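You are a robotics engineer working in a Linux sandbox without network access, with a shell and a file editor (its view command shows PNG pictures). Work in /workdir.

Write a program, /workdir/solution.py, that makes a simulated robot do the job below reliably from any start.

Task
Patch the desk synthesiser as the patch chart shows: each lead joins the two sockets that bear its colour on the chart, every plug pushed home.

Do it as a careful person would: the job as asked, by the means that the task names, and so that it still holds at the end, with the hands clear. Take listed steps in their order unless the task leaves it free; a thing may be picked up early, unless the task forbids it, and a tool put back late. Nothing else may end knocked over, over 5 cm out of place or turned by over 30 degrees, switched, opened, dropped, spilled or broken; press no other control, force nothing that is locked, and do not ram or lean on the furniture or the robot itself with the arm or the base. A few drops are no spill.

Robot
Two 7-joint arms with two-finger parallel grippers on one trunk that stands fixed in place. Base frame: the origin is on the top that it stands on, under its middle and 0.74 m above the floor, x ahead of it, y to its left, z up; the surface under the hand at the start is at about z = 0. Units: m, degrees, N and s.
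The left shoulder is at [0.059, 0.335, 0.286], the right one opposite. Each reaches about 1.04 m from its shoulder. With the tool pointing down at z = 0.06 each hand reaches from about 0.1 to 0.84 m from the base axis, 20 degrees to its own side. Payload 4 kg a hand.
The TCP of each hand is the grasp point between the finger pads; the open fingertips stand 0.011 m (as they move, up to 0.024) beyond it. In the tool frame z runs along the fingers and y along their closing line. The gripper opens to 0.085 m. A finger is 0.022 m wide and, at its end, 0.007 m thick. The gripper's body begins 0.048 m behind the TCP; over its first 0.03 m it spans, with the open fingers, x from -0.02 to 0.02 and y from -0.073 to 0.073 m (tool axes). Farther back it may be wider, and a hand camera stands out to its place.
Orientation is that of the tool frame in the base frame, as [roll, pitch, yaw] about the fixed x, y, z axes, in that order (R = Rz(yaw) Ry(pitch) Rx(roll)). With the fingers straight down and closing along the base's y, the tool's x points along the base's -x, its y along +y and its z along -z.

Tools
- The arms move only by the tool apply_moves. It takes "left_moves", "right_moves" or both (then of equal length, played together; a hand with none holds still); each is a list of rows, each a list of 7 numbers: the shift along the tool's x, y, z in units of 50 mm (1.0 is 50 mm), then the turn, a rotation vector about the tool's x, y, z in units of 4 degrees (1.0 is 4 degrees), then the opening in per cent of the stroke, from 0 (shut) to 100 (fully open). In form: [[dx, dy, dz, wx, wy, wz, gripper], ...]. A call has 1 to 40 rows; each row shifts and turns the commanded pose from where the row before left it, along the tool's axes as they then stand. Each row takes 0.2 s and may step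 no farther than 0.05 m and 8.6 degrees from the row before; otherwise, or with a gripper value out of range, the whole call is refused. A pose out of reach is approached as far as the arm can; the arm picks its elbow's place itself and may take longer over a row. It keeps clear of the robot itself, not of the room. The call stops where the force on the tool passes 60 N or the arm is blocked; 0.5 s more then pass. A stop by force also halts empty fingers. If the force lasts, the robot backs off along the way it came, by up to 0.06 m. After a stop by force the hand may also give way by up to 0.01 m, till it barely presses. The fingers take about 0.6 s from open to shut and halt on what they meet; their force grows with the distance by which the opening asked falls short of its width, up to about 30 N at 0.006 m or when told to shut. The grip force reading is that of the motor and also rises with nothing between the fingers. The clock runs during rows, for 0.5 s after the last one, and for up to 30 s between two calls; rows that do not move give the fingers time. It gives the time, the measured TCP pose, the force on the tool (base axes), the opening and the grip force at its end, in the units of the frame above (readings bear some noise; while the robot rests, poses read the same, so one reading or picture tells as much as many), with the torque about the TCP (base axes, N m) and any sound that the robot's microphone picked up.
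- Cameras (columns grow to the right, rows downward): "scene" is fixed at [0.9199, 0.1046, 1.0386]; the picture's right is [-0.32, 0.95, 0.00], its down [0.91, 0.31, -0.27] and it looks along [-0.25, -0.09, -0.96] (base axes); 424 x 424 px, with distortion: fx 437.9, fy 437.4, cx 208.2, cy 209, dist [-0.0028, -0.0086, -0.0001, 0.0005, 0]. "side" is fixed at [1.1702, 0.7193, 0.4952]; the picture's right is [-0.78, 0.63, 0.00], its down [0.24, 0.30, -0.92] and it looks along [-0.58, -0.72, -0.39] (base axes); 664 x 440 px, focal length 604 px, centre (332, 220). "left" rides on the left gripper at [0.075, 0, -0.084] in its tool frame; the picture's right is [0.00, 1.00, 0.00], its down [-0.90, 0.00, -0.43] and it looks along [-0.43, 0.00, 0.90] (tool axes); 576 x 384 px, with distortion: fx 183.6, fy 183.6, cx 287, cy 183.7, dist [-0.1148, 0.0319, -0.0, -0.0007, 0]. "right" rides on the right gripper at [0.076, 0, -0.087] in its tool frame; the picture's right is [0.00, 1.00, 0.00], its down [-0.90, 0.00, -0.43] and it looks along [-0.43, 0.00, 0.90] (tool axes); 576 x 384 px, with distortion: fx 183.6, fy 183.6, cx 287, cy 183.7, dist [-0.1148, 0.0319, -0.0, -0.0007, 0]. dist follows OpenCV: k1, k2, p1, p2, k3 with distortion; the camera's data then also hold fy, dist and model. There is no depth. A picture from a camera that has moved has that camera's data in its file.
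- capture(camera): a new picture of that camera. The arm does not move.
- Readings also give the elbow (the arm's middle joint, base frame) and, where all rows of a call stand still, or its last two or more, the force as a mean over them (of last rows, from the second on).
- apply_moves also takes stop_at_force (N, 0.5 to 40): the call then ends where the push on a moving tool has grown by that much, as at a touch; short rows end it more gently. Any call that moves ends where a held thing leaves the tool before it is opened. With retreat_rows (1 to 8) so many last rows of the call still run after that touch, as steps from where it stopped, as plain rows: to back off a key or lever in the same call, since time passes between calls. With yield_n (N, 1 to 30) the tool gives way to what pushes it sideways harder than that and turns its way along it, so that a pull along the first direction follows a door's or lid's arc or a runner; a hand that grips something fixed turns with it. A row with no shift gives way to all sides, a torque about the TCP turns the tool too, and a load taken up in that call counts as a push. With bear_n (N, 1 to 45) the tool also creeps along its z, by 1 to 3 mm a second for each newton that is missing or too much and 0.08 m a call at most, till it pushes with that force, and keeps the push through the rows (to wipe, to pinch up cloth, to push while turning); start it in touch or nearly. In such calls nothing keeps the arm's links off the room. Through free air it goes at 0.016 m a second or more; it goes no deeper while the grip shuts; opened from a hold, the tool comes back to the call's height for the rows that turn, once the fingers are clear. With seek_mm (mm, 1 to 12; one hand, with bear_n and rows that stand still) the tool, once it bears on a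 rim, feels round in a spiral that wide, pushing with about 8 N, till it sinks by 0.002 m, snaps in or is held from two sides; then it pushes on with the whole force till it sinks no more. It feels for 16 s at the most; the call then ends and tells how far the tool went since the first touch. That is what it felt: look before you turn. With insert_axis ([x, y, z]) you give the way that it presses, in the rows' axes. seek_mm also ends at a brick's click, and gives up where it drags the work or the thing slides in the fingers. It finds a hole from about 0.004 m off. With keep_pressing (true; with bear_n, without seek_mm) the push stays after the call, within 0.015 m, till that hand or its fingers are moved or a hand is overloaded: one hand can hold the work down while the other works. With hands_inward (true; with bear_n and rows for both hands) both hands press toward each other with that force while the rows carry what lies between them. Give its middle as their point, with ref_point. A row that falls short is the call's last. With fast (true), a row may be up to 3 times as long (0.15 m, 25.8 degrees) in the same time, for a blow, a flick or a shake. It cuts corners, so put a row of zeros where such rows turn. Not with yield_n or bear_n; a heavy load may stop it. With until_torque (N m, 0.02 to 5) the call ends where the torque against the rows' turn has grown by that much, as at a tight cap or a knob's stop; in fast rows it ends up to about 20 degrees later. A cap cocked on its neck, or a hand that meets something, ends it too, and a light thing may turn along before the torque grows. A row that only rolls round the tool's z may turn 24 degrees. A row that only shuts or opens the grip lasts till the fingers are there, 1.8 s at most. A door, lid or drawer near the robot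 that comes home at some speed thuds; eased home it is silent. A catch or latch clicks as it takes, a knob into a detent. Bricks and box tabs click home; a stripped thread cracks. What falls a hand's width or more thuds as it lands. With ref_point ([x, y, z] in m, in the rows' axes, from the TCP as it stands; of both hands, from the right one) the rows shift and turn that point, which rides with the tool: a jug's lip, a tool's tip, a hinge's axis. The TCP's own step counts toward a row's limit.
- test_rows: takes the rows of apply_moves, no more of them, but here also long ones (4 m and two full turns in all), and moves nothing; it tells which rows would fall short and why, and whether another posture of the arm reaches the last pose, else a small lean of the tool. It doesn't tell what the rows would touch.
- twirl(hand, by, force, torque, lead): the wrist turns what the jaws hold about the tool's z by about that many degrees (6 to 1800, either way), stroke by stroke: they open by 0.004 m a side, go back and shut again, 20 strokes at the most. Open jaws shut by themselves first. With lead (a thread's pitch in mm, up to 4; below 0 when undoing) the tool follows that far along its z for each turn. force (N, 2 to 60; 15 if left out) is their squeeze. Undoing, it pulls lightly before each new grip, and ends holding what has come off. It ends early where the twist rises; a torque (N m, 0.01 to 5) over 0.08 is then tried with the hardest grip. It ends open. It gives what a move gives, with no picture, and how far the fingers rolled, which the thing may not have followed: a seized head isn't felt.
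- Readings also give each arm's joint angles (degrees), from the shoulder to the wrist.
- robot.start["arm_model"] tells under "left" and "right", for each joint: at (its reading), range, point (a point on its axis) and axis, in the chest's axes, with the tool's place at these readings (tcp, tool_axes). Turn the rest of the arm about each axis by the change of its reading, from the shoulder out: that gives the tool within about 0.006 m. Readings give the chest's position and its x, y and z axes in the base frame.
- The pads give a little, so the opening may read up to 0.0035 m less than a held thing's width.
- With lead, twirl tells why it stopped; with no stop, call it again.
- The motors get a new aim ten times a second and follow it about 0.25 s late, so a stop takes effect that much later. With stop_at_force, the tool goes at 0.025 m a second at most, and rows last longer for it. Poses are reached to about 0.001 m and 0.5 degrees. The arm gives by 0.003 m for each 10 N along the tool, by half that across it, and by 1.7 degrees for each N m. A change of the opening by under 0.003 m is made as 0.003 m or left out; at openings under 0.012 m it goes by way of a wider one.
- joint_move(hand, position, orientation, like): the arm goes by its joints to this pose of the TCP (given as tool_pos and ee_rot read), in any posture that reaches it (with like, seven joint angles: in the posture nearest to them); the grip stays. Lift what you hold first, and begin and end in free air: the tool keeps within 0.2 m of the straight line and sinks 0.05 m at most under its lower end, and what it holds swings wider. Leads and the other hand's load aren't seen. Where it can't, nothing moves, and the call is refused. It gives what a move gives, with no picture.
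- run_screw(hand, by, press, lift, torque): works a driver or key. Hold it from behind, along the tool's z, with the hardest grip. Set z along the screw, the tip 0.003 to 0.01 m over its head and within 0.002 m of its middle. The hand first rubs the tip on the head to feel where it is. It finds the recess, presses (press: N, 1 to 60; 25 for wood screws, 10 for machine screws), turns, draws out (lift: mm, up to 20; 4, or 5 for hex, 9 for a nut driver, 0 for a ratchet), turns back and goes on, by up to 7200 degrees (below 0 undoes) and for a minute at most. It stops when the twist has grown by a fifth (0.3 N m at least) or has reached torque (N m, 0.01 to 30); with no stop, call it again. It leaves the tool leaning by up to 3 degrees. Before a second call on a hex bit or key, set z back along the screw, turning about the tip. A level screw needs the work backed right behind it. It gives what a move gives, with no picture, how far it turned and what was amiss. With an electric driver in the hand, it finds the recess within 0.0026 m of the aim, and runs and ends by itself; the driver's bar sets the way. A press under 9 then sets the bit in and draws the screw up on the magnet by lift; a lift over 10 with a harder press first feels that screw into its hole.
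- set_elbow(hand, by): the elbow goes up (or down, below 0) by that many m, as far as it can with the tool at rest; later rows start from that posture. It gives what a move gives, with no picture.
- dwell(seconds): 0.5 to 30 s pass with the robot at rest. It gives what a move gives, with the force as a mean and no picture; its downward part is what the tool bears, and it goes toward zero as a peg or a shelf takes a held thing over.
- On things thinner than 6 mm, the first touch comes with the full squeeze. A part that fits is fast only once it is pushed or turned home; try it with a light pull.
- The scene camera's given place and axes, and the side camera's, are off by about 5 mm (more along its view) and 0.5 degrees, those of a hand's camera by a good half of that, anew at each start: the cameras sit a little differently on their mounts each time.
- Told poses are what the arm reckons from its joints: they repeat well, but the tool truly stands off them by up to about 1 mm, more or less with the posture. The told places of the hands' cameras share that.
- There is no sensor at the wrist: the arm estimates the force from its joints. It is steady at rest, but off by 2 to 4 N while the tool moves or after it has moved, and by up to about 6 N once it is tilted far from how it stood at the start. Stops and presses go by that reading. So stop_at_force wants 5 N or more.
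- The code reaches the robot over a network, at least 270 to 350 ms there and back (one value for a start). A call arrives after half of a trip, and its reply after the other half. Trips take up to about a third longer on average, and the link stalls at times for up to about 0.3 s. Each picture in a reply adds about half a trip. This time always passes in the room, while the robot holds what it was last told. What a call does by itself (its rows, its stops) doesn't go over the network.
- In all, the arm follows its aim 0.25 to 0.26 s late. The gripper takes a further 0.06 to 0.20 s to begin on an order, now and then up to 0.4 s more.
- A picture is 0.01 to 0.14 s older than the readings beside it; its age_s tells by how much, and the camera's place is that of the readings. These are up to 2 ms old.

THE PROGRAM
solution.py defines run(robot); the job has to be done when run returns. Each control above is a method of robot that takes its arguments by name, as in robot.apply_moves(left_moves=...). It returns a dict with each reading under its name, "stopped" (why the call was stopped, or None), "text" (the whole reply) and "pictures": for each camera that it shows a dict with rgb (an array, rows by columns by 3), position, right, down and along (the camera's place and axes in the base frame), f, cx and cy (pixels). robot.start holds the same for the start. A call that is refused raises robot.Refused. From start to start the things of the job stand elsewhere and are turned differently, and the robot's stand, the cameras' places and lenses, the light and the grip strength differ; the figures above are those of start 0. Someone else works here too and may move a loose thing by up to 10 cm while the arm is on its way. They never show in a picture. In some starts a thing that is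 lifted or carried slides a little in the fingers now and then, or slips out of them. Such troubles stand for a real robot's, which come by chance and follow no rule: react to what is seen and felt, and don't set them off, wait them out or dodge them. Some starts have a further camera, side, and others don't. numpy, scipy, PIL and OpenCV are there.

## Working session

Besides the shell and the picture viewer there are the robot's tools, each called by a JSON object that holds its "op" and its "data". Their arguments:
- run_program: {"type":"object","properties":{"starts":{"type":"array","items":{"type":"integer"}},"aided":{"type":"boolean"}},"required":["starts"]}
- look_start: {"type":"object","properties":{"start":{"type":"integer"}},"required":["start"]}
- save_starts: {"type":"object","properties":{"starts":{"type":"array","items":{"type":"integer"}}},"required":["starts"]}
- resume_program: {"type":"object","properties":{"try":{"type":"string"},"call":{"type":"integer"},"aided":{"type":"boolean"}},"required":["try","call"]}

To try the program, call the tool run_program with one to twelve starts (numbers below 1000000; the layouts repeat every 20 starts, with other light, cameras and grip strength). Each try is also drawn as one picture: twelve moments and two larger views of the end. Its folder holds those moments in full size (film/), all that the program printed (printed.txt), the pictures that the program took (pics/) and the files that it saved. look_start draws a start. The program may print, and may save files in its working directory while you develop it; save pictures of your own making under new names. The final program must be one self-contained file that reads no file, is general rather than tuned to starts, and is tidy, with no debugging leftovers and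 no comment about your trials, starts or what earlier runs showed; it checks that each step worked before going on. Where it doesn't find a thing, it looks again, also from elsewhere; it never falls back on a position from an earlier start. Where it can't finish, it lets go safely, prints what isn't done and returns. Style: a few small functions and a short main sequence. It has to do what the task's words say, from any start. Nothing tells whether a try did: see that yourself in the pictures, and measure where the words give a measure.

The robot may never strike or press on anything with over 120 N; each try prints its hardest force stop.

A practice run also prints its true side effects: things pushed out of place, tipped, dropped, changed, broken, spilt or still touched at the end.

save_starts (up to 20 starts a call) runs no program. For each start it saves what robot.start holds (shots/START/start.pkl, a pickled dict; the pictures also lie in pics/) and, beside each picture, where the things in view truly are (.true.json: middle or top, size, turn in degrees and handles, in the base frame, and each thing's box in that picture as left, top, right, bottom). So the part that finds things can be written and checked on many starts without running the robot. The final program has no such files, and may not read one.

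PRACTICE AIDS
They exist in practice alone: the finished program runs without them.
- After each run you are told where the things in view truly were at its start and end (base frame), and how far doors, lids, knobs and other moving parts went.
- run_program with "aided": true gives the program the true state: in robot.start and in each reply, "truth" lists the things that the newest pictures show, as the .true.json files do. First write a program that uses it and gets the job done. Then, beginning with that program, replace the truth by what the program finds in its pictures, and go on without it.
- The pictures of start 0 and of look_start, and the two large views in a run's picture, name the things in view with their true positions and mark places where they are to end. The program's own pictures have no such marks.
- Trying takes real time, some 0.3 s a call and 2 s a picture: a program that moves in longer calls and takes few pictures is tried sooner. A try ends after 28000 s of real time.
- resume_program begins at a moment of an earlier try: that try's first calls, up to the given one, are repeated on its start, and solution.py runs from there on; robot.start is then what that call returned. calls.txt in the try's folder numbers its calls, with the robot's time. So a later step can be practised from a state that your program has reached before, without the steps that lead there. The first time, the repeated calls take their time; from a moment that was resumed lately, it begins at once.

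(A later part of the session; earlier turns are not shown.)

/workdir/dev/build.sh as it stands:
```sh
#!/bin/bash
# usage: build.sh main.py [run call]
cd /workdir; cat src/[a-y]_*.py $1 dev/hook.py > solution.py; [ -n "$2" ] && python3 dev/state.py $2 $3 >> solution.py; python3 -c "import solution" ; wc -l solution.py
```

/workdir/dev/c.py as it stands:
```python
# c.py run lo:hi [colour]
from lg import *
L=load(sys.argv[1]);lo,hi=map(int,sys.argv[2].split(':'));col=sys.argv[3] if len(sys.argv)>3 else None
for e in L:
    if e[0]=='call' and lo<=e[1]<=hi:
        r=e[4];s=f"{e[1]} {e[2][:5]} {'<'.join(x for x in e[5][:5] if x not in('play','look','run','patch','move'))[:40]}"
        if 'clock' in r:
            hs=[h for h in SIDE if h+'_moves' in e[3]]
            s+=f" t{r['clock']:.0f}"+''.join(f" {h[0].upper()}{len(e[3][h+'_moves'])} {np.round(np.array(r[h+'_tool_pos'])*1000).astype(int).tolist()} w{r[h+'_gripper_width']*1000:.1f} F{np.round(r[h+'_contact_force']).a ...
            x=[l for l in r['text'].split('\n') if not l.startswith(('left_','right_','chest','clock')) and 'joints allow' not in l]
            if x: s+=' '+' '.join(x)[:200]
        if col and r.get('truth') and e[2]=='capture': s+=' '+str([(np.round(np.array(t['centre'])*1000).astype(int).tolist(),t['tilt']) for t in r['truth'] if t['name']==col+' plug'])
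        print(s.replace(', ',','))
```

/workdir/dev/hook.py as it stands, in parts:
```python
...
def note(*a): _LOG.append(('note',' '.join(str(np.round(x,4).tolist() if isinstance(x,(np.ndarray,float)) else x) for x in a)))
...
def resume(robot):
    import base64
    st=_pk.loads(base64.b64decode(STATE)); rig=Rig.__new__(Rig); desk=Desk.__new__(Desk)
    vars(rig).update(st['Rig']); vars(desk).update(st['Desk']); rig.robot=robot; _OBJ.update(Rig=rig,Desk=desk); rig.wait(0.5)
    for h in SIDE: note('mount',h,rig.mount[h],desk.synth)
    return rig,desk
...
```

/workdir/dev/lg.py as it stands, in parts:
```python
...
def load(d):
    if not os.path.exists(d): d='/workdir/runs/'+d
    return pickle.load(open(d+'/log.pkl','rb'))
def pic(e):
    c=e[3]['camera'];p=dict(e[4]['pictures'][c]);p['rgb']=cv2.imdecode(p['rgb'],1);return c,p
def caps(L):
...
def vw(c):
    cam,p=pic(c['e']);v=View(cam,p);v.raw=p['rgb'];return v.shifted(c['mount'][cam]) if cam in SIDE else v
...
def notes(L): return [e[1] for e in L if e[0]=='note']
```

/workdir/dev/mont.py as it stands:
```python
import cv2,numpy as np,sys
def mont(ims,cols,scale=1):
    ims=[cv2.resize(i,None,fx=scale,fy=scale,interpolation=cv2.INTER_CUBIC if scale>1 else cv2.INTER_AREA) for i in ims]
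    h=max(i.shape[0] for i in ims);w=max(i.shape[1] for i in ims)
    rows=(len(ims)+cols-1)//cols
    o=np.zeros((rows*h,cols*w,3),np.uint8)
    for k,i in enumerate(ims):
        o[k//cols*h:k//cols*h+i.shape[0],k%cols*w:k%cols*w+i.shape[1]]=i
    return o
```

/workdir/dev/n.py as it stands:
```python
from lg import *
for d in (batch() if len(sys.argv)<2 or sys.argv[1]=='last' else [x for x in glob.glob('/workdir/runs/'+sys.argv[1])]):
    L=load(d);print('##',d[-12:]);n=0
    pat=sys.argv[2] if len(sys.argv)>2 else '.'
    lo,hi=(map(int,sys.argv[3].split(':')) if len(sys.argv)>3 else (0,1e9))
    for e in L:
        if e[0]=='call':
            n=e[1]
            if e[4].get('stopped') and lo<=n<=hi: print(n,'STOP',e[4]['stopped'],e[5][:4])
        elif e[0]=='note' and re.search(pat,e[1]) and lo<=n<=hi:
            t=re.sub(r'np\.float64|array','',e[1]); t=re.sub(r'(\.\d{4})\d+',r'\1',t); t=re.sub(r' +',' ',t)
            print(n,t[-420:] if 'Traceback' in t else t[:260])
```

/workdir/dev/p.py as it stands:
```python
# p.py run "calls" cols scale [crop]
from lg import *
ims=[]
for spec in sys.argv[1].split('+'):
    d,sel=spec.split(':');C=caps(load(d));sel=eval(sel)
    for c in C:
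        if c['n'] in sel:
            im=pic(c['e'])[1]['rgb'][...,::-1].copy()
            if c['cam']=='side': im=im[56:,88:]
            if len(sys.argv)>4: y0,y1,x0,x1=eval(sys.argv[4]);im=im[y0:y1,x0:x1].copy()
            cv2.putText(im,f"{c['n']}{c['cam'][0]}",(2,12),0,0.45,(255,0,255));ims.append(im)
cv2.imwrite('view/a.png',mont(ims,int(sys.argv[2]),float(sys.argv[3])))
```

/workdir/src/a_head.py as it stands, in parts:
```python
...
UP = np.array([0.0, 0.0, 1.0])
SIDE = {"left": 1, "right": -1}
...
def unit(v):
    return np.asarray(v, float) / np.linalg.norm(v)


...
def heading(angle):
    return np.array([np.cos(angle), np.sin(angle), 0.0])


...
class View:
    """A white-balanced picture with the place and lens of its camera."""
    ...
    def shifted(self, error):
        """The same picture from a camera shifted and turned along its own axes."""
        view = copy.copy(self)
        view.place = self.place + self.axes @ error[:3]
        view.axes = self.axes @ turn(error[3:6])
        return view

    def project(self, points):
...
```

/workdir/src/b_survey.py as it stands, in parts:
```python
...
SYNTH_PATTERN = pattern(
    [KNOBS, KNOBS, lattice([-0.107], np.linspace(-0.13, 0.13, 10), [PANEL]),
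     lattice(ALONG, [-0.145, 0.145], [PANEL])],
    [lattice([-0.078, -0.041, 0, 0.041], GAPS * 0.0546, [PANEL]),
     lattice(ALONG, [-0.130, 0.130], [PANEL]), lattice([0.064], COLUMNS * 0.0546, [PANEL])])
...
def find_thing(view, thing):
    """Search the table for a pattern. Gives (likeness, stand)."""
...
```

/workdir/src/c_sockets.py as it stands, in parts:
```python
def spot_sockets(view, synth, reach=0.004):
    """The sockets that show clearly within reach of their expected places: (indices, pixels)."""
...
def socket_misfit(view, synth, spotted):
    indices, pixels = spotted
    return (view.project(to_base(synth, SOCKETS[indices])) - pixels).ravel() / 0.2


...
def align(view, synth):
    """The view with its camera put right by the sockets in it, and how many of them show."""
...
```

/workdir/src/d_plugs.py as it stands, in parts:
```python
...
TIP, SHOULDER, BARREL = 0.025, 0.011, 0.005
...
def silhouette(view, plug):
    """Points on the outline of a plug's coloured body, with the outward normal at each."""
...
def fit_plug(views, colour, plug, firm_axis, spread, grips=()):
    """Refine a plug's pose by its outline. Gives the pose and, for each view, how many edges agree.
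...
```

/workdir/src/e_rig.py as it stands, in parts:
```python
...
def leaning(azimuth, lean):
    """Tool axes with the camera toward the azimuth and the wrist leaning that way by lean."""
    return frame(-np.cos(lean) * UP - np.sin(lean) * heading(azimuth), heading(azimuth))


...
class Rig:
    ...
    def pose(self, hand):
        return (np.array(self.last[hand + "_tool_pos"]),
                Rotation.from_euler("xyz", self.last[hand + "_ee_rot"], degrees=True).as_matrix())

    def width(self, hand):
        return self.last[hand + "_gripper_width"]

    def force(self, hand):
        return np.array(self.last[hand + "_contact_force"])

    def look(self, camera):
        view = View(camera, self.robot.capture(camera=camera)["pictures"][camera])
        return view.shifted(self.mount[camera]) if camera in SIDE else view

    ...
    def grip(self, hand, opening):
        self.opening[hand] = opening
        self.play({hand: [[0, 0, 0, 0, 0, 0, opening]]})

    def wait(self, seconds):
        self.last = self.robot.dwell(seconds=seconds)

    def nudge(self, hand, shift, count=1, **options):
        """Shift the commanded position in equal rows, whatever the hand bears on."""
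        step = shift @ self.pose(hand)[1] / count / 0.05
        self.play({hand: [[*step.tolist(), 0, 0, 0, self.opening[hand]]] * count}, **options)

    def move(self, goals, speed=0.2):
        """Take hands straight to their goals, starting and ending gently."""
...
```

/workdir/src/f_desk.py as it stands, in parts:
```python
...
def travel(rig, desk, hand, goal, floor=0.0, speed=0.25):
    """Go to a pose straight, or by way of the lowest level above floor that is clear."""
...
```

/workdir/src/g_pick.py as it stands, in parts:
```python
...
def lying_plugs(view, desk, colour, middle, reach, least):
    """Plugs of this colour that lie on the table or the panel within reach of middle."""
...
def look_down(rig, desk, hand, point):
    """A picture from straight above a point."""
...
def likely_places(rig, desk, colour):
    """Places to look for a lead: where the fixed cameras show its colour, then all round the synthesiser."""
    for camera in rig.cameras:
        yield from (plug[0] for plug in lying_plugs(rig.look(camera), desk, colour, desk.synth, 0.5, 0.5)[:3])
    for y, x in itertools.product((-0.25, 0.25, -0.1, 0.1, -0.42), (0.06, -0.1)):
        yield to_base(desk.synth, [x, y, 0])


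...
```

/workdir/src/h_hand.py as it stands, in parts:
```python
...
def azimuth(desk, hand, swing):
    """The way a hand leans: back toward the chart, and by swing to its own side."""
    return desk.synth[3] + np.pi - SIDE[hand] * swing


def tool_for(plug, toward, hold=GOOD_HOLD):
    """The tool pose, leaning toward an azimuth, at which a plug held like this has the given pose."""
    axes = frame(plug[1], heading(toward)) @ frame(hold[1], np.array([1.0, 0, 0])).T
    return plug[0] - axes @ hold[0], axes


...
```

View /workdir/runs/005_start0/film.png

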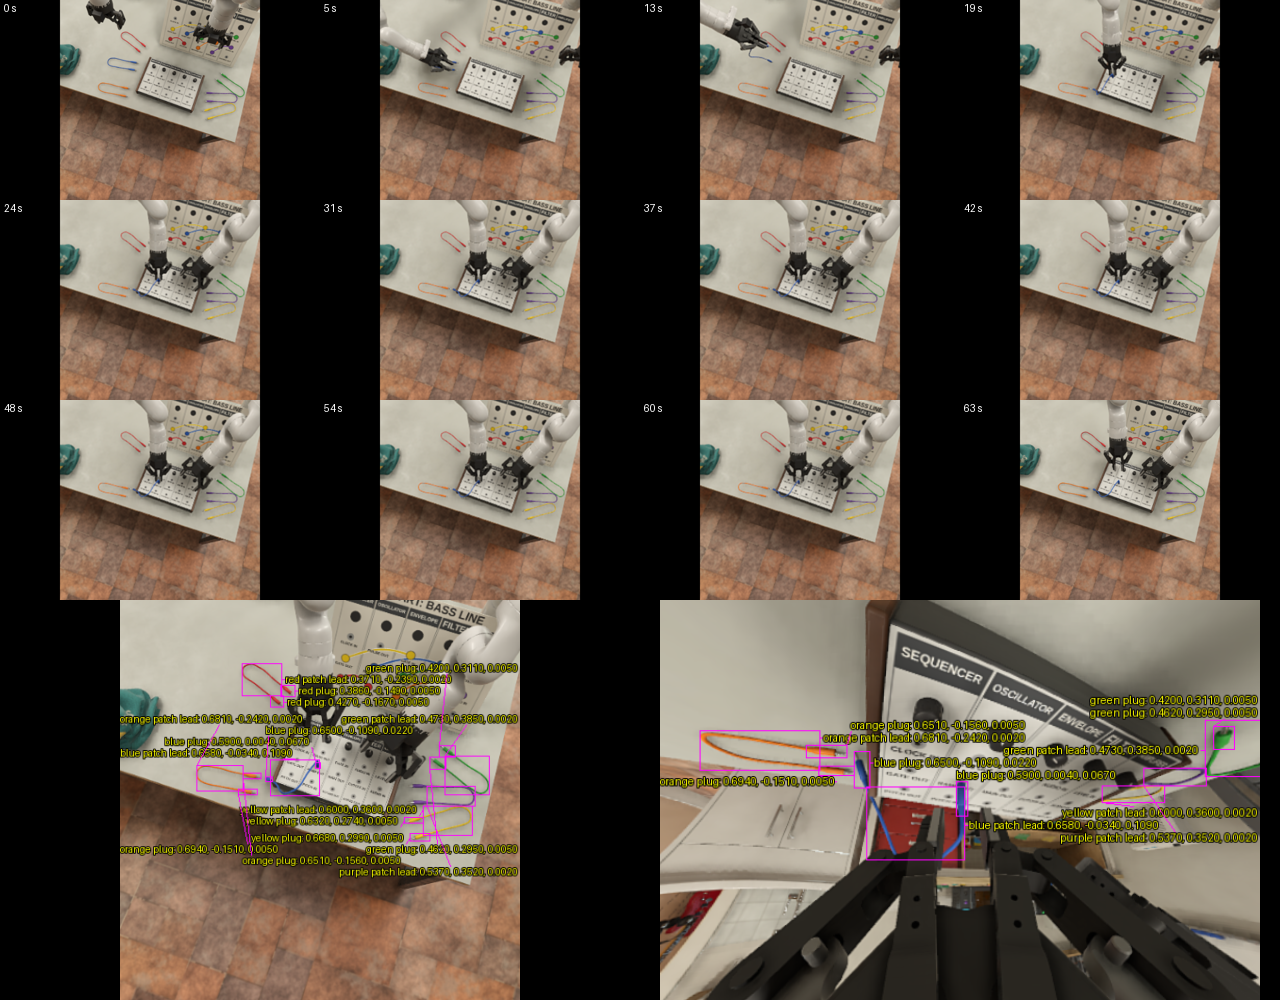

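```bash
cd /workdir; cat > dev/u1.py <<'E'
from lg import *
import cv2
def draw(v,plug,sc=5,half=45):
    c=v.project(plug[0]);x0,y0=int(c[0]-half),int(c[1]-half)
    im=cv2.copyMakeBorder(v.raw[...,::-1].copy(),100,100,100,100,0)[y0+100:y0+100+2*half,x0+100:x0+100+2*half]
    im=cv2.resize(im,None,fx=sc,fy=sc,interpolation=cv2.INTER_CUBIC)
    pts,_=silhouette(v,plug)
    for p in list(v.project(pts))+[v.project(plug[0]+TIP*plug[1])]:
        cv2.circle(im,(int((p[0]-x0+.5)*sc),int((p[1]-y0+.5)*sc)),1,(0,255,255),-1)
    return im
if __name__=='__main__':
  ims=[]
  for d,ns,plug in (('014_start3',(53,56,58,60),([0.5664, 0.2323, 0.0828],[0.0503, -0.0595, -0.997])),('014_start0',(53,56,58,60),([0.5403, 0.2585, 0.0951],[0.0678, -0.0215, -0.9975])),('014_start0',(72,75,77,79),([0.5784, -0.1809, 0.0405],[-0.2375, -0.1837, -0.9539]))):
    C={c['n']:c for c in caps(load(d))}
    for n in ns: ims.append(draw(vw(C[n]),(np.array(plug[0]),unit(plug[1])),4,40))
  cv2.imwrite('view/a.png',mont(ims,4,1))
E
python3 dev/u1.py; ls runs/014_start3/film
```

```text
00_0s.png
01_6s.png
02_20s.png
03_32s.png
04_44s.png
05_57s.png
06_64s.png
07_71s.png
08_84s.png
09_101s.png
10_113s.png
11_120s.png
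```

View /workdir/view/a.png

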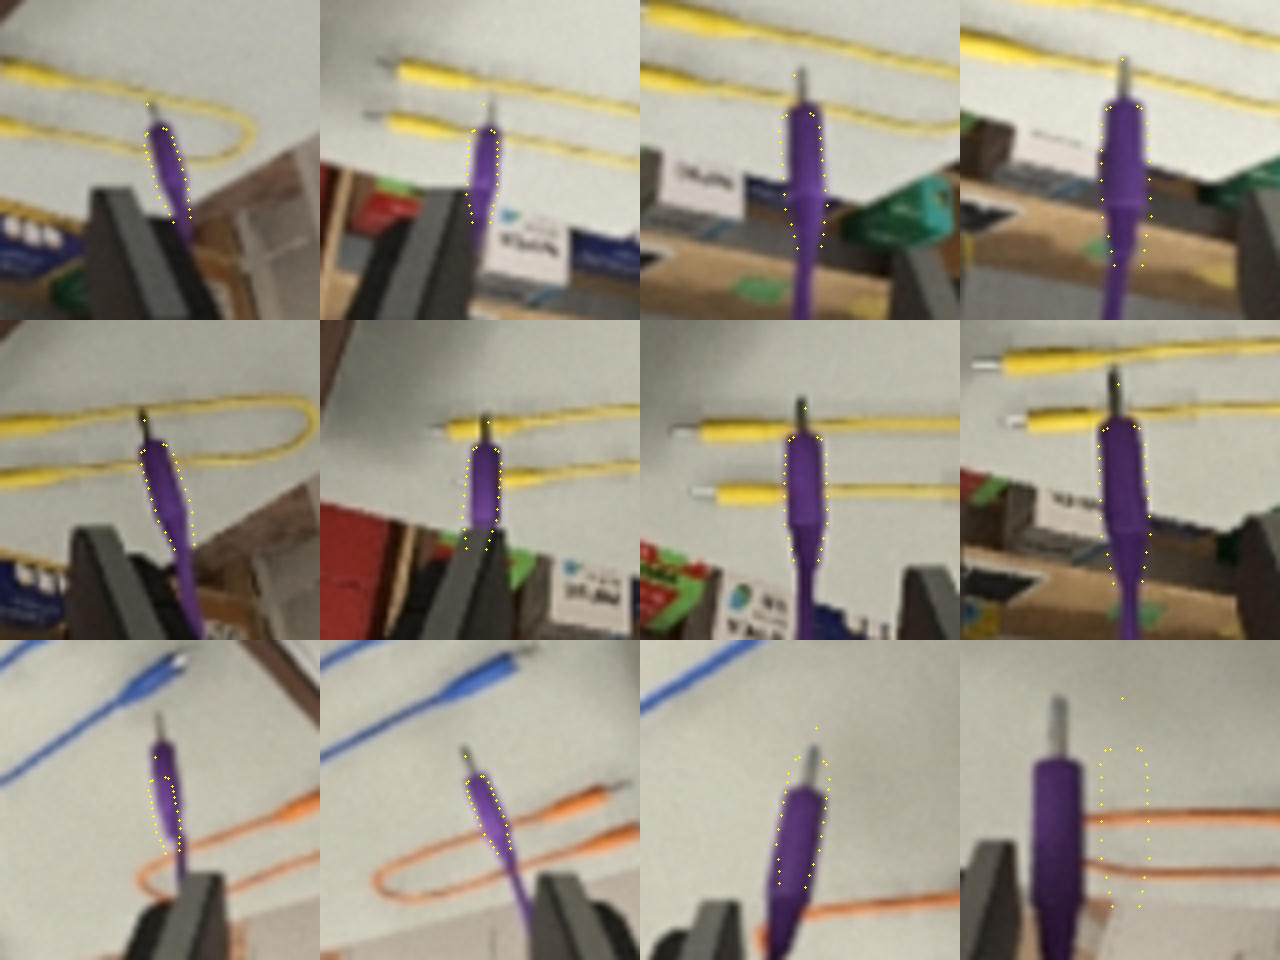

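```bash
cd /workdir; cat dev/state.py; cat > dev/m4.py <<'E'
def tr(rig,colour,tag=''):
    o=rig.robot.capture(camera='side' if 'side' in rig.cameras else 'scene')
    note(tag,rig.last['clock'],[(np.round(np.array(t['centre'])*1000).astype(int).tolist(),t['tilt'],t['yaw']) for t in o.get('truth',[]) if t['name']==colour+' plug'])
def run(robot):
    rig,desk=resume(robot)
    colour='blue';hand='right'
    place=next(likely_places(rig,desk,colour))
    view=look_down(rig,desk,hand,place)
    plugs=lying_plugs(view,desk,colour,place,0.16,0.65)[:2]
    plug=max(plugs,key=lambda p:p[0][0])
    tilt=-np.radians(50)
    def pp(plug):
        axes=leaning(np.arctan2(plug[1][1],plug[1][0]),tilt)
        corner=(plug[0]-0.006*plug[1])*[1,1,0]
        return corner-axes@[-0.011,0,0.024],axes
    position,axes=pp(plug)
    rig.opening[hand]=30
    travel(rig,desk,hand,(position+0.035*UP,axes),floor=0.1)
    plug,agree=fit_plug([rig.look(hand)],colour,plug,UP,[0.003,0.0002,0.003,0.15,0.01],[(rig.pose(hand),rig.width(hand))])
    note('plug',plug[0],plug[1],agree);tr(rig,colour)
    position,axes=pp(plug)
    rig.move({hand:(position+0.004*UP,axes)},0.05)
    for k in range(8):
        note('down',np.round(1000*(rig.pose(hand)[0]-position),1),rig.force(hand))
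        rig.nudge(hand,-0.001*UP,2)
    rig.nudge(hand,0.002*UP,2)
    rig.grip(hand,0);note('grip',np.round(1000*(rig.pose(hand)[0]-position),1),rig.force(hand),rig.width(hand))
    rig.look(hand);tr(rig,colour)
    p,a=rig.pose(hand); rig.held[hand]=(plug[0]-p)@a,plug[1]@a; note('held',*rig.held[hand])
    rig.move({hand:(position+0.04*UP,axes)},0.08); tr(rig,colour,'up')
    top=position*[1,1,0]+0.36*UP
    rig.move({hand:(top,axes)},0.15); note('pose',rig.pose(hand)[0],rig.pose(hand)[0]+rig.pose(hand)[1]@rig.held[hand][0])
    for k in range(12): tr(rig,colour,'free')
    for z in (0.33,0.31,0.29,0.27):
        rig.move({hand:(top*[1,1,0]+z*UP,axes)},0.05); tr(rig,colour,f'z{z}'); tr(rig,colour,f'z{z}')
    rig.move({hand:(top,axes)},0.03)
    for k in range(8): tr(rig,colour,'after')
    for lean in (-0.5,0,0.35,0.7):
        rig.move({hand:(top,leaning(np.arctan2(plug[1][1],plug[1][0]),lean))},0.03); note('pose',rig.pose(hand)[0]+rig.pose(hand)[1]@rig.held[hand][0])
        for k in range(3): tr(rig,colour,f'lean{lean}')
E
dev/build.sh dev/m4.py 014_start0 37
```

```text
from lg import *
import base64
L=load(sys.argv[1]);n=int(sys.argv[2])
e=[e for e in L if e[0]=='call' and e[1]>=n][:2][-1]
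print(f"\nSTATE={base64.b64encode(e[6])!r}\n")
1125 solution.py
```

{"op": "resume_program", "data": {"try": "014_start0", "call": 37, "aided": true}}

```text
start 0: the program ran to its end; ended at 144 s after 74 calls; force stops 0; side effects: patch blue a is still touched; picture: runs/015_start0/film.png
truly, at the start (base frame, m): red patch lead middle [0.371, -0.239, 0.002]; red plug middle [0.427, -0.167, 0.005], turned 165.0 degrees; red plug middle [0.386, -0.149, 0.005], turned 158.0 degrees; yellow patch lead middle [0.6, 0.36, 0.002]; yellow plug middle [0.668, 0.299, 0.005], turned -137.0 degrees; yellow plug middle [0.632, 0.274, 0.005], turned -142.0 degrees; blue patch lead middle [0.531, -0.249, 0.002]; blue plug middle [0.543, -0.158, 0.005], turned 1.0 degrees; blue plug middle [0.499, -0.164, 0.005], turned -170.0 degrees; green patch lead middle [0.473, 0.385, 0.002]; green plug middle [0.462, 0.295, 0.005], turned 162.0 degrees; green plug middle [0.42, 0.311, 0.005], turned -126.0 degrees; orange patch lead middle [0.681, -0.242, 0.002]; orange plug middle [0.694, -0.151, 0.005], turned -171.0 degrees; orange plug middle [0.651, -0.156, 0.005], turned -173.0 degrees; purple patch lead middle [0.537, 0.352, 0.002]
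truly, at the end (base frame, m): red patch lead middle [0.371, -0.239, 0.002]; red plug middle [0.427, -0.167, 0.005], turned 165.0 degrees; red plug middle [0.386, -0.149, 0.005], turned 158.0 degrees; yellow patch lead middle [0.6, 0.36, 0.002]; yellow plug middle [0.668, 0.299, 0.005], turned -137.0 degrees; yellow plug middle [0.632, 0.274, 0.005], turned -142.0 degrees; blue patch lead middle [0.554, -0.246, 0.296]; blue plug middle [0.548, -0.195, 0.342], turned -81.0 degrees; blue plug middle [0.535, -0.246, 0.152], turned 42.0 degrees; green patch lead middle [0.473, 0.385, 0.002]; green plug middle [0.462, 0.295, 0.005], turned 162.0 degrees; green plug middle [0.42, 0.311, 0.005], turned -126.0 degrees; orange patch lead middle [0.681, -0.242, 0.002]; orange plug middle [0.694, -0.151, 0.005], turned -171.0 degrees; orange plug middle [0.651, -0.156, 0.005], turned -173.0 degrees; purple patch lead middle [0.537, 0.352, 0.002]
```

```bash
cd /workdir; python3 dev/n.py last '.' | cut -c1-200; python3 dev/p.py "015_start0:list(range(0,9))+[21,22,30,43,60,64,68,72]" 4 0.6
```

```text
## s/015_start0
1 mount left [-0.003, -0.0016, -0.0109, -0.0044, -0.0089, -0.002] [0.5912, 0.0579, 0.0005, -0.0352]
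1 mount right [-0.0017, 0.0015, -0.0049, -0.0067, -0.0005, 0.0034] [0.5912, 0.0579, 0.0005, -0.0352]
8 plug [0.5431, -0.1598, 0.005] [-0.1351, 0.9908, -0.0002] [23]
9  82.2 [([543, -158, 5], 90, 1.0), ([499, -164, 5], 90, -170.0)]
10 down [-1.0, 0.6, 4.1] [-0.3, 0.2, 2.5]
11 down [-0.8, 0.2, 3.0] [0.6, 1.9, 2.9]
12 down [-0.5, 0.3, 2.0] [0.8, 1.4, 2.8]
13 down [-0.7, 0.4, 1.0] [-1.0, 0.7, 0.8]
14 down [-0.5, 0.3, 0.0] [-0.7, 1.6, 1.4]
15 down [-0.4, 0.3, -0.1] [-0.4, 1.7, 3.3]
16 down [-0.3, 0.3, -0.2] [-1.1, 1.4, 6.0]
17 down [-0.3, 0.3, -0.2] [-1.0, 1.3, 6.2]
20 grip [-0.6, 0.1, 0.1] [0.0, 0.6, 8.4] 0.0096
22  97.8 [([543, -158, 5], 90, 7.0), ([499, -164, 5], 90, -173.0)]
22 held [-0.0035, 0.0006, 0.0253] [0.644, 0.0028, 0.765]
24 up 100.4 [([544, -159, 43], 90, 7.0), ([498, -164, 5], 90, 7.0)]
25 pose [0.5452, -0.178, 0.3598] [0.5434, -0.1609, 0.3409]
26 free 105.0 [([543, -159, 341], 90, 29.0), ([523, -213, 92], 14, 58.0)]
27 free 105.0 [([543, -159, 340], 90, 30.0), ([528, -222, 90], 11, 61.0)]
28 free 105.0 [([543, -159, 340], 90, 31.0), ([531, -228, 89], 9, 63.0)]
29 free 105.0 [([543, -159, 340], 90, 30.0), ([533, -231, 89], 8, 64.0)]
30 free 105.0 [([543, -159, 340], 90, 30.0), ([535, -233, 89], 7, 65.0)]
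31 free 105.0 [([543, -159, 340], 90, 31.0), ([535, -234, 89], 7, 65.0)]
32 free 105.0 [([543, -159, 340], 90, 31.0), ([535, -234, 89], 7, 65.0)]
33 free 105.0 [([543, -159, 340], 90, 31.0), ([535, -234, 89], 7, 65.0)]
34 free 105.0 [([543, -159, 340], 90, 31.0), ([535, -234, 89], 7, 65.0)]
35 free 105.0 [([543, -159, 340], 90, 31.0), ([535, -234, 89], 7, 65.0)]
36 free 105.0 [([543, -159, 340], 90, 31.0), ([535, -234, 89], 7, 65.0)]
37 free 105.0 [([543, -159, 340], 90, 32.0), ([535, -234, 89], 7, 65.0)]
39 z0.33 112.7 [([544, -158, 310], 90, 34.0), ([535, -235, 58], 7, 66.0)]
40 z0.33 112.7 [([544, -158, 310], 90, 33.0), ([535, -235, 58], 7, 66.0)]
42 z0.31 115.4 [([543, -158, 291], 90, 6.0), ([536, -235, 40], 7, 66.0)]
43 z0.31 115.4 [([543, -158, 291], 90, 5.0), ([536, -235, 40], 7, 66.0)]
45 z0.29 118.0 [([543, -158, 271], 90, 6.0), ([535, -236, 25], 9, 62.0)]
46 z0.29 118.0 [([543, -158, 271], 90, 6.0), ([535, -236, 25], 8, 62.0)]
48 z0.27 120.6 [([543, -158, 251], 90, 31.0), ([536, -238, 24], 16, 55.0)]
49 z0.27 120.6 [([543, -158, 251], 90, 31.0), ([536, -238, 24], 16, 55.0)]
51 after 127.2 [([543, -158, 342], 90, 32.0), ([539, -232, 88], 6, 68.0)]
52 after 127.2 [([543, -158, 342], 90, 33.0), ([539, -232, 88], 6, 68.0)]
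53 after 127.2 [([543, -158, 342], 90, 33.0), ([539, -232, 88], 6, 68.0)]
54 after 127.2 [([543, -158, 342], 90, 33.0), ([539, -232, 88], 6, 68.0)]
55 after 127.2 [([543, -158, 342], 91, 33.0), ([539, -232, 88], 6, 68.0)]
56 after 127.2 [([543, -158, 342], 91, 33.0), ([539, -232, 88], 6, 68.0)]
57 after 127.2 [([543, -158, 342], 91, 34.0), ([539, -232, 88], 6, 68.0)]
58 after 127.2 [([543, -158, 342], 91, 34.0), ([539, -232, 88], 6, 68.0)]
59 pose [0.5451, -0.1686, 0.3371]
60 lean-0.5 132.9 [([544, -167, 336], 69, -80.0), ([539, -242, 104], 7, 60.0)]
61 lean-0.5 132.9 [([544, -167, 336], 69, -80.0), ([539, -244, 103], 7, 61.0)]
62 lean-0.5 132.9 [([544, -167, 336], 69, -80.0), ([539, -244, 103], 7, 61.0)]
63 pose [0.546, -0.1798, 0.3339]
64 lean0 136.5 [([545, -178, 333], 41, -81.0), ([539, -251, 124], 6, 53.0)]
65 lean0 136.5 [([546, -179, 333], 41, -81.0), ([539, -252, 123], 6, 53.0)]
66 lean0 136.5 [([545, -179, 333], 41, -81.0), ([539, -252, 123], 6, 53.0)]
67 pose [0.5476, -0.1891, 0.3373]
68 lean0.35 139.5 [([547, -188, 336], 21, -81.0), ([538, -253, 140], 6, 47.0)]
69 lean0.35 139.5 [([547, -188, 336], 21, -81.0), ([538, -253, 140], 6, 47.0)]
70 lean0.35 139.5 [([547, -188, 336], 21, -81.0), ([538, -253, 140], 6, 47.0)]
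71 pose [0.5486, -0.1954, 0.3433]
72 lean0.7 142.7 [([548, -195, 342], 1, -81.0), ([537, -249, 154], 5, 41.0)]
73 lean0.7 142.7 [([548, -195, 342], 1, -81.0), ([536, -248, 153], 5, 41.0)]
74 lean0.7 142.7 [([548, -195, 342], 1, -81.0), ([535, -247, 152], 6, 42.0)]
74 real 94 cpu 2Traceback (most recent call last):
  File "/workdir/dev/p.py", line 5, in <module>
    d,sel=spec.split(':');C=caps(load(d));sel=eval(sel)
    ^^^^^
ValueError: not enough values to unpack (expected 2, got 1)
```

View /workdir/view/a.png

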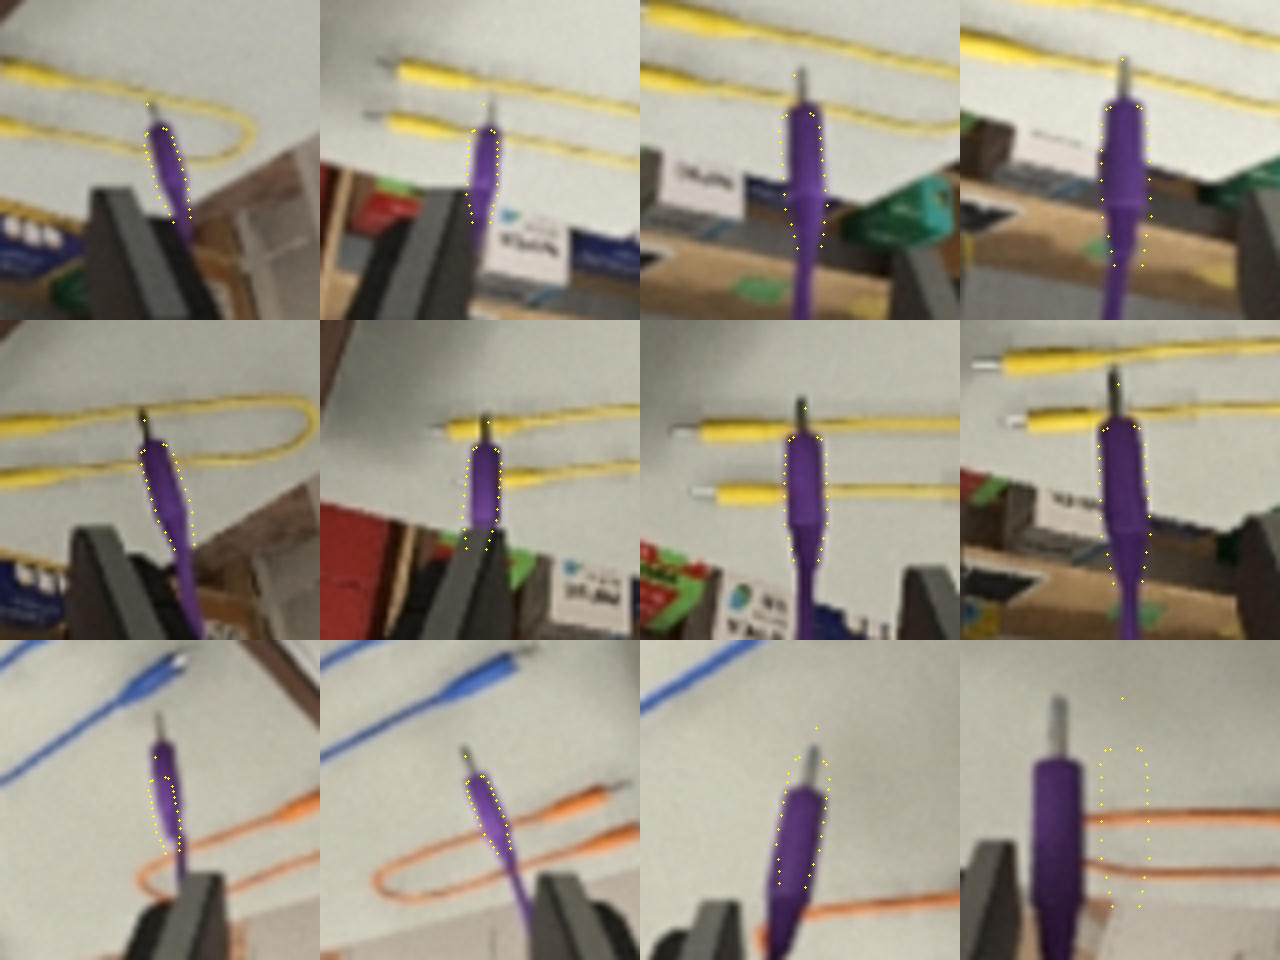

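```bash
cd /workdir; python3 dev/n.py '01[0234]_start3' 'mount' | cut -c1-200; cat > dev/u2.py <<'E'
from lg import *
for d in sys.argv[1:]:
    L=load(d);C=caps(L)
    for h in SIDE:
        cs=[c for c in C if c['cam']==h and 'calibrate' in c['st']]
        m=[n for n in notes(L) if n.startswith('mount '+h)][0];m=re.match(r'mount (\w+) (\[.*?\]) (\[.*?\])',m);mt=np.array(eval(m[2]));sy=np.array(eval(m[3]))
        for c in cs:
            v=View(*pic(c['e'])).shifted(mt);sp=spot_sockets(v,sy,0.004)
            r=socket_misfit(v,sy,sp)*0.2
            print(d,h,c['n'],len(sp[0]),np.round(np.sqrt(np.mean(r**2)),2),np.round(c['last'][h+'_joint angles']))
E
python3 dev/u2.py 014_start3 014_start0; python3 dev/c.py 014_start3 48:58 x q | cut -c1-220
```

```text
## s/014_start3
18 mount left [0.0009, 0.002, -0.0001, 0.0002, -0.0038, -0.0015] [0.6104, 0.0131, 0.0009, 0.0053]
35 mount right [-0.0015, -0.0024, -0.0058, -0.0106, 0.0055, -0.0003] [0.6076, 0.014, -0.0008, 0.0203]
## s/013_start3
1 mount left [0.0008, 0.0011, 0.0003, -0.0019, -0.0026, -0.0037] [0.6078, 0.0142, -0.0012, 0.0192]
1 mount right [-0.0017, -0.0027, -0.0052, -0.0107, 0.0068, 0.0015] [0.6078, 0.0142, -0.0012, 0.0192]
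## s/012_start3
18 mount left [0.0008, 0.0011, 0.0003, -0.0019, -0.0026, -0.0037] [0.6105, 0.013, 0.0002, 0.0077]
35 mount right [-0.0017, -0.0027, -0.0052, -0.0107, 0.0068, 0.0015] [0.6078, 0.0142, -0.0012, 0.0192]
014_start3 left 6 12 0.18 [ 15.  44.   3.  66. -12.  70.  96.]
014_start3 left 9 12 0.23 [ 28.  47.   4.  64.   2.  67. 109.]
014_start3 left 12 14 0.14 [ 20.  50.  -6.  59.   8.  68. 143.]
014_start3 left 15 15 0.23 [ 24.  37.  -6.  89.  20.  32. 146.]
014_start3 left 18 13 0.34 [ 29.  40.  -2.  96.  29.  10. 147.]
014_start3 right 23 12 0.16 [  6.  48. -25.  64.   9.  70.  79.]
014_start3 right 26 14 0.24 [ 19.  51. -24.  61.  24.  72.  93.]
014_start3 right 29 14 0.32 [ 14.  55. -31.  55.  30.  73. 129.]
014_start3 right 32 15 0.23 [ 14.  42. -29.  86.  46.  41. 126.]
014_start3 right 35 13 0.27 [ 22.  43. -20.  93.  62.  21. 117.]
014_start0 left 6 13 0.13 [  0.  43. -23.  73.   7.  66.  87.]
014_start0 left 9 14 0.2 [ 13.  45. -23.  73.  23.  65.  98.]
014_start0 left 12 15 0.29 [  7.  49. -32.  67.  29.  67. 133.]
014_start0 left 15 15 0.17 [  6.  37. -30.  95.  45.  35. 131.]
014_start0 left 18 13 0.15 [ 20.  37. -14. 104.  65.  10. 117.]
014_start0 right 23 11 0.14 [  3.  51. -43.  67.  24.  69.  62.]
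014_start0 right 26 14 0.14 [ 19.  56. -40.  57.  38.  78.  80.]
014_start0 right 29 14 0.15 [ 14.  59. -48.  54.  45.  79. 116.]
014_start0 right 32 15 0.24 [ 12.  48. -46.  83.  62.  53. 110.]
014_start0 right 35 13 0.19 [ 19.  50. -39.  89.  80.  38. 102.]
48 apply pinch<pick_up<take_both t87 L4 [531,266,69] w8.8 F[-1,0,1] q[10,39,4,99,-4,42,88]
49 apply travel<hand_over<take_both t91 L15 [530,266,339] w8.8 F[-1,0,2] q[10,23,5,72,-2,86,87]
50 apply travel<hand_over<take_both t95 L15 [600,186,380] w8.8 F[0,1,0] q[15,19,10,75,-17,68,38]
51 apply travel<find_dangling<take_dangling t101 R28 [520,115,170] w51.2 F[-1,-2,0] q[27,40,-35,90,55,38,122]
52 dwell wait<find_dangling<take_dangling<hand_ov t103
53 captu find_dangling<take_dangling<hand_over<ta
54 apply travel<find_dangling<take_dangling t105 R4 [460,217,169] w51.2 F[-2,-4,-1] q[42,46,-33,80,55,46,115]
55 dwell wait<find_dangling<take_dangling<hand_ov t107
56 captu find_dangling<take_dangling<hand_over<ta
57 apply take_dangling<hand_over<take_both t110 R7 [536,201,140] w51.2 F[0,-6,0] q[44,46,-20,86,74,30,98]
58 captu take_dangling<hand_over<take_bothTraceback (most recent call last):
  File "/workdir/dev/n.py", line 3, in <module>
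    L=load(d);print('##',d[-12:]);n=0
  File "/workdir/dev/lg.py", line 11, in load
    return pickle.load(open(d+'/log.pkl','rb'))
                       ~~~~^^^^^^^^^^^^^^^^^^^
FileNotFoundError: [Errno 2] No such file or directory: '/workdir/runs/010_start3/log.pkl'
```

```bash
cd /workdir; cat > dev/u3.py <<'E'
from u1 import *
L=load('014_start3');C={c['n']:c for c in caps(L)}
s=L[0][1];p=dict(s['pictures']['scene']);p['rgb']=cv2.imdecode(p['rgb'],1)
print(find_thing(View('scene',p),SYNTH_PATTERN))
for c in C.values():
    if c['cam']=='scene':print(c['n'],find_thing(vw(c),SYNTH_PATTERN))
plug=(np.array([0.5664, 0.2323, 0.0828]),unit([0.0503, -0.0595, -0.997]))
ims=[]
for n in (53,56,58,60):
    v=vw(C[n]);a,k=align(v,C[n]['synth']);print(n,k,np.round((a.place-v.place)*1000,1),np.round(Rotation.from_matrix(v.axes.T@a.axes).as_rotvec(),4), v.place)
    c=v.project(plug[0]);x0,y0=int(c[0]-25),int(c[1]-30)
    ims.append(cv2.resize(v.raw[y0:y0+60,x0:x0+50,::-1],None,fx=7,fy=7,interpolation=cv2.INTER_NEAREST));print(x0,y0)
for pair in ((53,56),(53,58),(56,58),(53,60),(56,60),(58,60)):
    vs=[vw(C[n]) for n in pair];q=plug
    for k in range(4): q,ag=fit_plug(vs,'purple',q,heading(3.67),[0.01,0.01,0.01,0.15,0.15])
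    print(pair,q,ag)
cv2.imwrite('view/a.png',mont(ims,4,1))
E
python3 dev/u3.py
```

```text
(np.float64(0.9064227431157338), array([0.6196, 0.025 , 0.    , 0.0071]))
3 (np.float64(0.9026292488112492), array([0.6193, 0.0263, 0.    , 0.0079]))
38 (np.float64(0.9020802120319394), array([0.6102, 0.0302, 0.    , 0.0165]))
53 14 [-0.9 -1.5  0.4] [0.0021 0.0035 0.0022] [0.4228 0.0531 0.2114]
317 168
56 10 [-2.2 -2.2  0.5] [0.0023 0.0039 0.002 ] [0.3626 0.1559 0.2102]
231 168
58 7 [-2.  -2.1  1.2] [0.0011 0.0067 0.0048] [0.4335 0.138  0.1587]
276 152
60 6 [-2.3 -1.3  0.8] [0.0008 0.0039 0.0028] [0.4444 0.1551 0.1394]
269 167
(53, 56) (array([0.5669, 0.2334, 0.0859]), array([ 0.0894,  0.006 , -0.996 ])) [10, 16]
(53, 58) (array([0.5668, 0.2331, 0.0812]), array([ 0.0687, -0.032 , -0.9971])) [12, 13]
(56, 58) (array([0.5686, 0.234 , 0.0822]), array([ 0.202 ,  0.0417, -0.9785])) [20, 12]
(53, 60) (array([0.5638, 0.2298, 0.085 ]), array([-0.0304, -0.1519, -0.9879])) [13, 9]
(56, 60) (array([0.5728, 0.2363, 0.0788]), array([ 0.2545,  0.0909, -0.9628])) [18, 16]
(58, 60) (array([0.5546, 0.2232, 0.0889]), array([-0.1199, -0.2053, -0.9713])) [12, 9]
```

View /workdir/runs/014_start3/film/10_113s.png

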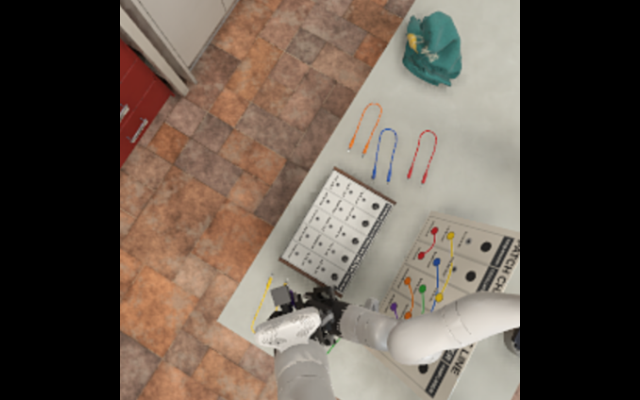

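```bash
cd /workdir; cat > dev/u4.py <<'E'
from u1 import *
L=load('014_start3');C={c['n']:c for c in caps(L)}
a,b=vw(C[3]),vw(C[38]);c=a.project(np.array([0.61,0.02,0.05])).astype(int)
cr=lambda im:cv2.resize(im[c[1]-90:c[1]+90,c[0]-90:c[0]+90,::-1],None,fx=2.4,fy=2.4,interpolation=cv2.INTER_CUBIC)
d=np.clip(128+(a.raw.astype(int)-b.raw)*1.0,0,255).astype(np.uint8)
cv2.imwrite('view/a.png',mont([cr(a.raw),cr(b.raw),cr(d)],3,1))
print(a.place,b.place)
E
python3 dev/u4.py; python3 dev/c.py 014_start3 1:38 | grep apply | cut -c1-150
```

```text
[0.6268 0.0758 1.0532] [0.6268 0.0758 1.0532]
1 apply survey t2 L4 [365,90,320] w85.2 F[-1,1,2] R4 [426,-173,320] w85.2 F[-1,0,0]
2 apply survey t6 L17 [480,501,300] w85.2 F[-1,-1,1] R17 [479,-500,300] w85.2 F[-1,0,-1]
4 apply travel<calibrate<survey t11 L14 [618,135,168] w85.2 F[0,0,1]
7 apply travel<calibrate<survey t15 L9 [619,86,150] w85.2 F[-2,1,0]
10 apply travel<calibrate<survey t20 L8 [659,97,150] w85.2 F[-1,0,0]
13 apply travel<calibrate<survey t24 L8 [639,76,160] w85.2 F[0,0,1]
16 apply travel<calibrate<survey t28 L6 [639,7,129] w85.2 F[-1,0,0]
19 apply travel<park<calibrate t32 L4 [639,8,221] w85.2 F[-2,0,0]
20 apply travel<park<calibrate t39 L28 [481,500,299] w85.2 F[0,0,1]
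21 apply travel<calibrate<survey t43 R15 [612,-96,172] w85.2 F[-3,1,-2]
24 apply travel<calibrate<survey t47 R9 [611,-47,151] w85.2 F[-2,-2,0]
27 apply travel<calibrate<survey t52 R8 [651,-57,151] w85.2 F[-2,-2,-1]
30 apply travel<calibrate<survey t56 R8 [631,-37,161] w85.2 F[0,-2,0]
33 apply travel<calibrate<survey t60 R6 [630,33,131] w85.2 F[0,-5,0]
36 apply travel<park<calibrate t64 R4 [630,34,221] w85.2 F[-2,-3,0]
37 apply travel<park<calibrate t71 R28 [480,-500,298] w85.2 F[0,-1,0]
```

View /workdir/view/a.png

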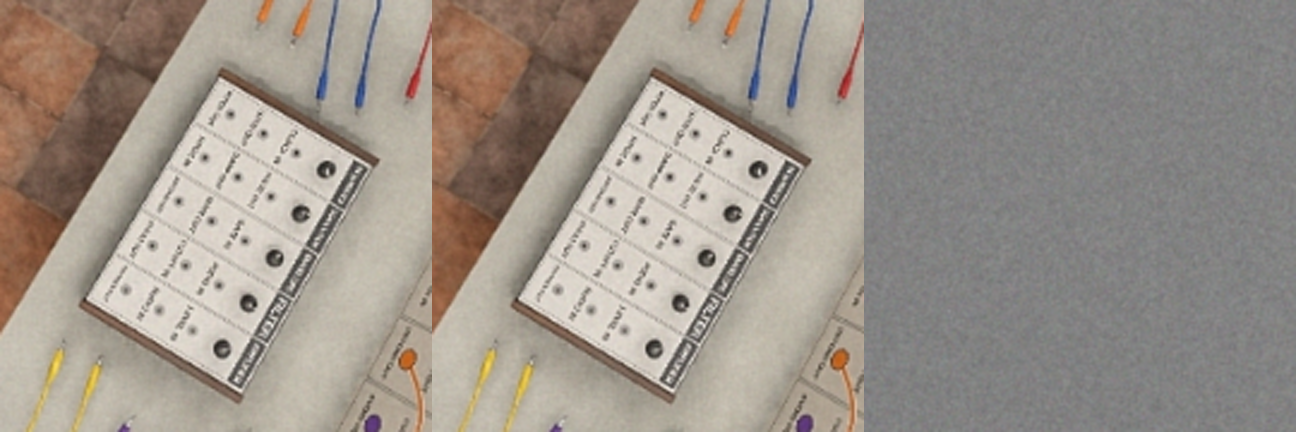

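```bash
cd /workdir; cat > dev/m5.py <<'E'
def run(robot):
    rig,desk=resume(robot)
    hand='right'
    def pics():
        for c in ['right','left']+rig.cameras[1:]: rig.look(c)
    pics(); rig.wait(4); pics()
    plug=(np.array([0.5664, 0.2323, 0.0828]),unit([0.0503, -0.0595, -0.997]))
    position,axes=tool_for(plug,azimuth(desk,hand,np.radians(30)))
    rig.move({hand:(position-0.02*axes[:,2],axes)},0.05); pics()
    rig.move({hand:(position,axes)},0.05); pics()
    rig.grip(hand,30); pics()
    rig.grip(hand,15); pics()
E
dev/build.sh dev/m5.py 014_start3 56; sed -i "s/spec in sys.argv\[1\].split('+')/spec in sys.argv[1].split(';')/" dev/p.py
```

```text
1097 solution.py
```

{"op": "resume_program", "data": {"try": "014_start3", "call": 57}}

```text
start 3: the program ran to its end; ended at 132 s after 24 calls; force stops 0; side effects: patch purple b is still touched; patch purple lead is still touched; picture: runs/016_start3/film.png
truly, at the start (base frame, m): red patch lead middle [0.488, -0.327, 0.002]; red plug middle [0.491, -0.236, 0.005], turned -160.0 degrees; red plug middle [0.448, -0.245, 0.005], turned -167.0 degrees; yellow patch lead middle [0.637, 0.313, 0.002]; yellow plug middle [0.675, 0.23, 0.005], turned -161.0 degrees; yellow plug middle [0.632, 0.222, 0.005], turned -166.0 degrees; blue patch lead middle [0.588, -0.272, 0.002]; blue plug middle [0.578, -0.182, 0.005], turned 15.0 degrees; blue plug middle [0.537, -0.197, 0.005], turned -156.0 degrees; green patch lead middle [0.46, 0.298, 0.002]; green plug middle [0.461, 0.207, 0.005], turned 169.0 degrees; green plug middle [0.418, 0.216, 0.005], turned -97.0 degrees; orange patch lead middle [0.672, -0.316, 0.002]; orange plug middle [0.68, -0.225, 0.005], turned -168.0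 degrees; orange plug middle [0.637, -0.232, 0.005], turned -170.0 degrees; purple patch lead middle [0.556, 0.35, 0.002]
truly, at the end (base frame, m): red patch lead middle [0.488, -0.327, 0.002]; red plug middle [0.491, -0.236, 0.005], turned -160.0 degrees; red plug middle [0.448, -0.245, 0.005], turned -167.0 degrees; yellow patch lead middle [0.637, 0.313, 0.002]; yellow plug middle [0.675, 0.23, 0.005], turned -161.0 degrees; yellow plug middle [0.632, 0.222, 0.005], turned -166.0 degrees; blue patch lead middle [0.588, -0.272, 0.002]; blue plug middle [0.578, -0.182, 0.005], turned 15.0 degrees; blue plug middle [0.537, -0.197, 0.005], turned -156.0 degrees; green patch lead middle [0.46, 0.298, 0.002]; green plug middle [0.461, 0.207, 0.005], turned 169.0 degrees; green plug middle [0.418, 0.216, 0.005], turned -97.0 degrees; orange patch lead middle [0.672, -0.316, 0.002]; orange plug middle [0.68, -0.225, 0.005], turned -168.0 degrees; orange plug middle [0.637, -0.232, 0.005], turned -170.0 degrees; purple patch lead middle [0.565, 0.216, 0.23]
```

```bash
cd /workdir; python3 dev/p.py "016_start3:range(0,40)" 6 0.95 "(60,330,170,410)"
```

```text
(no output)
```

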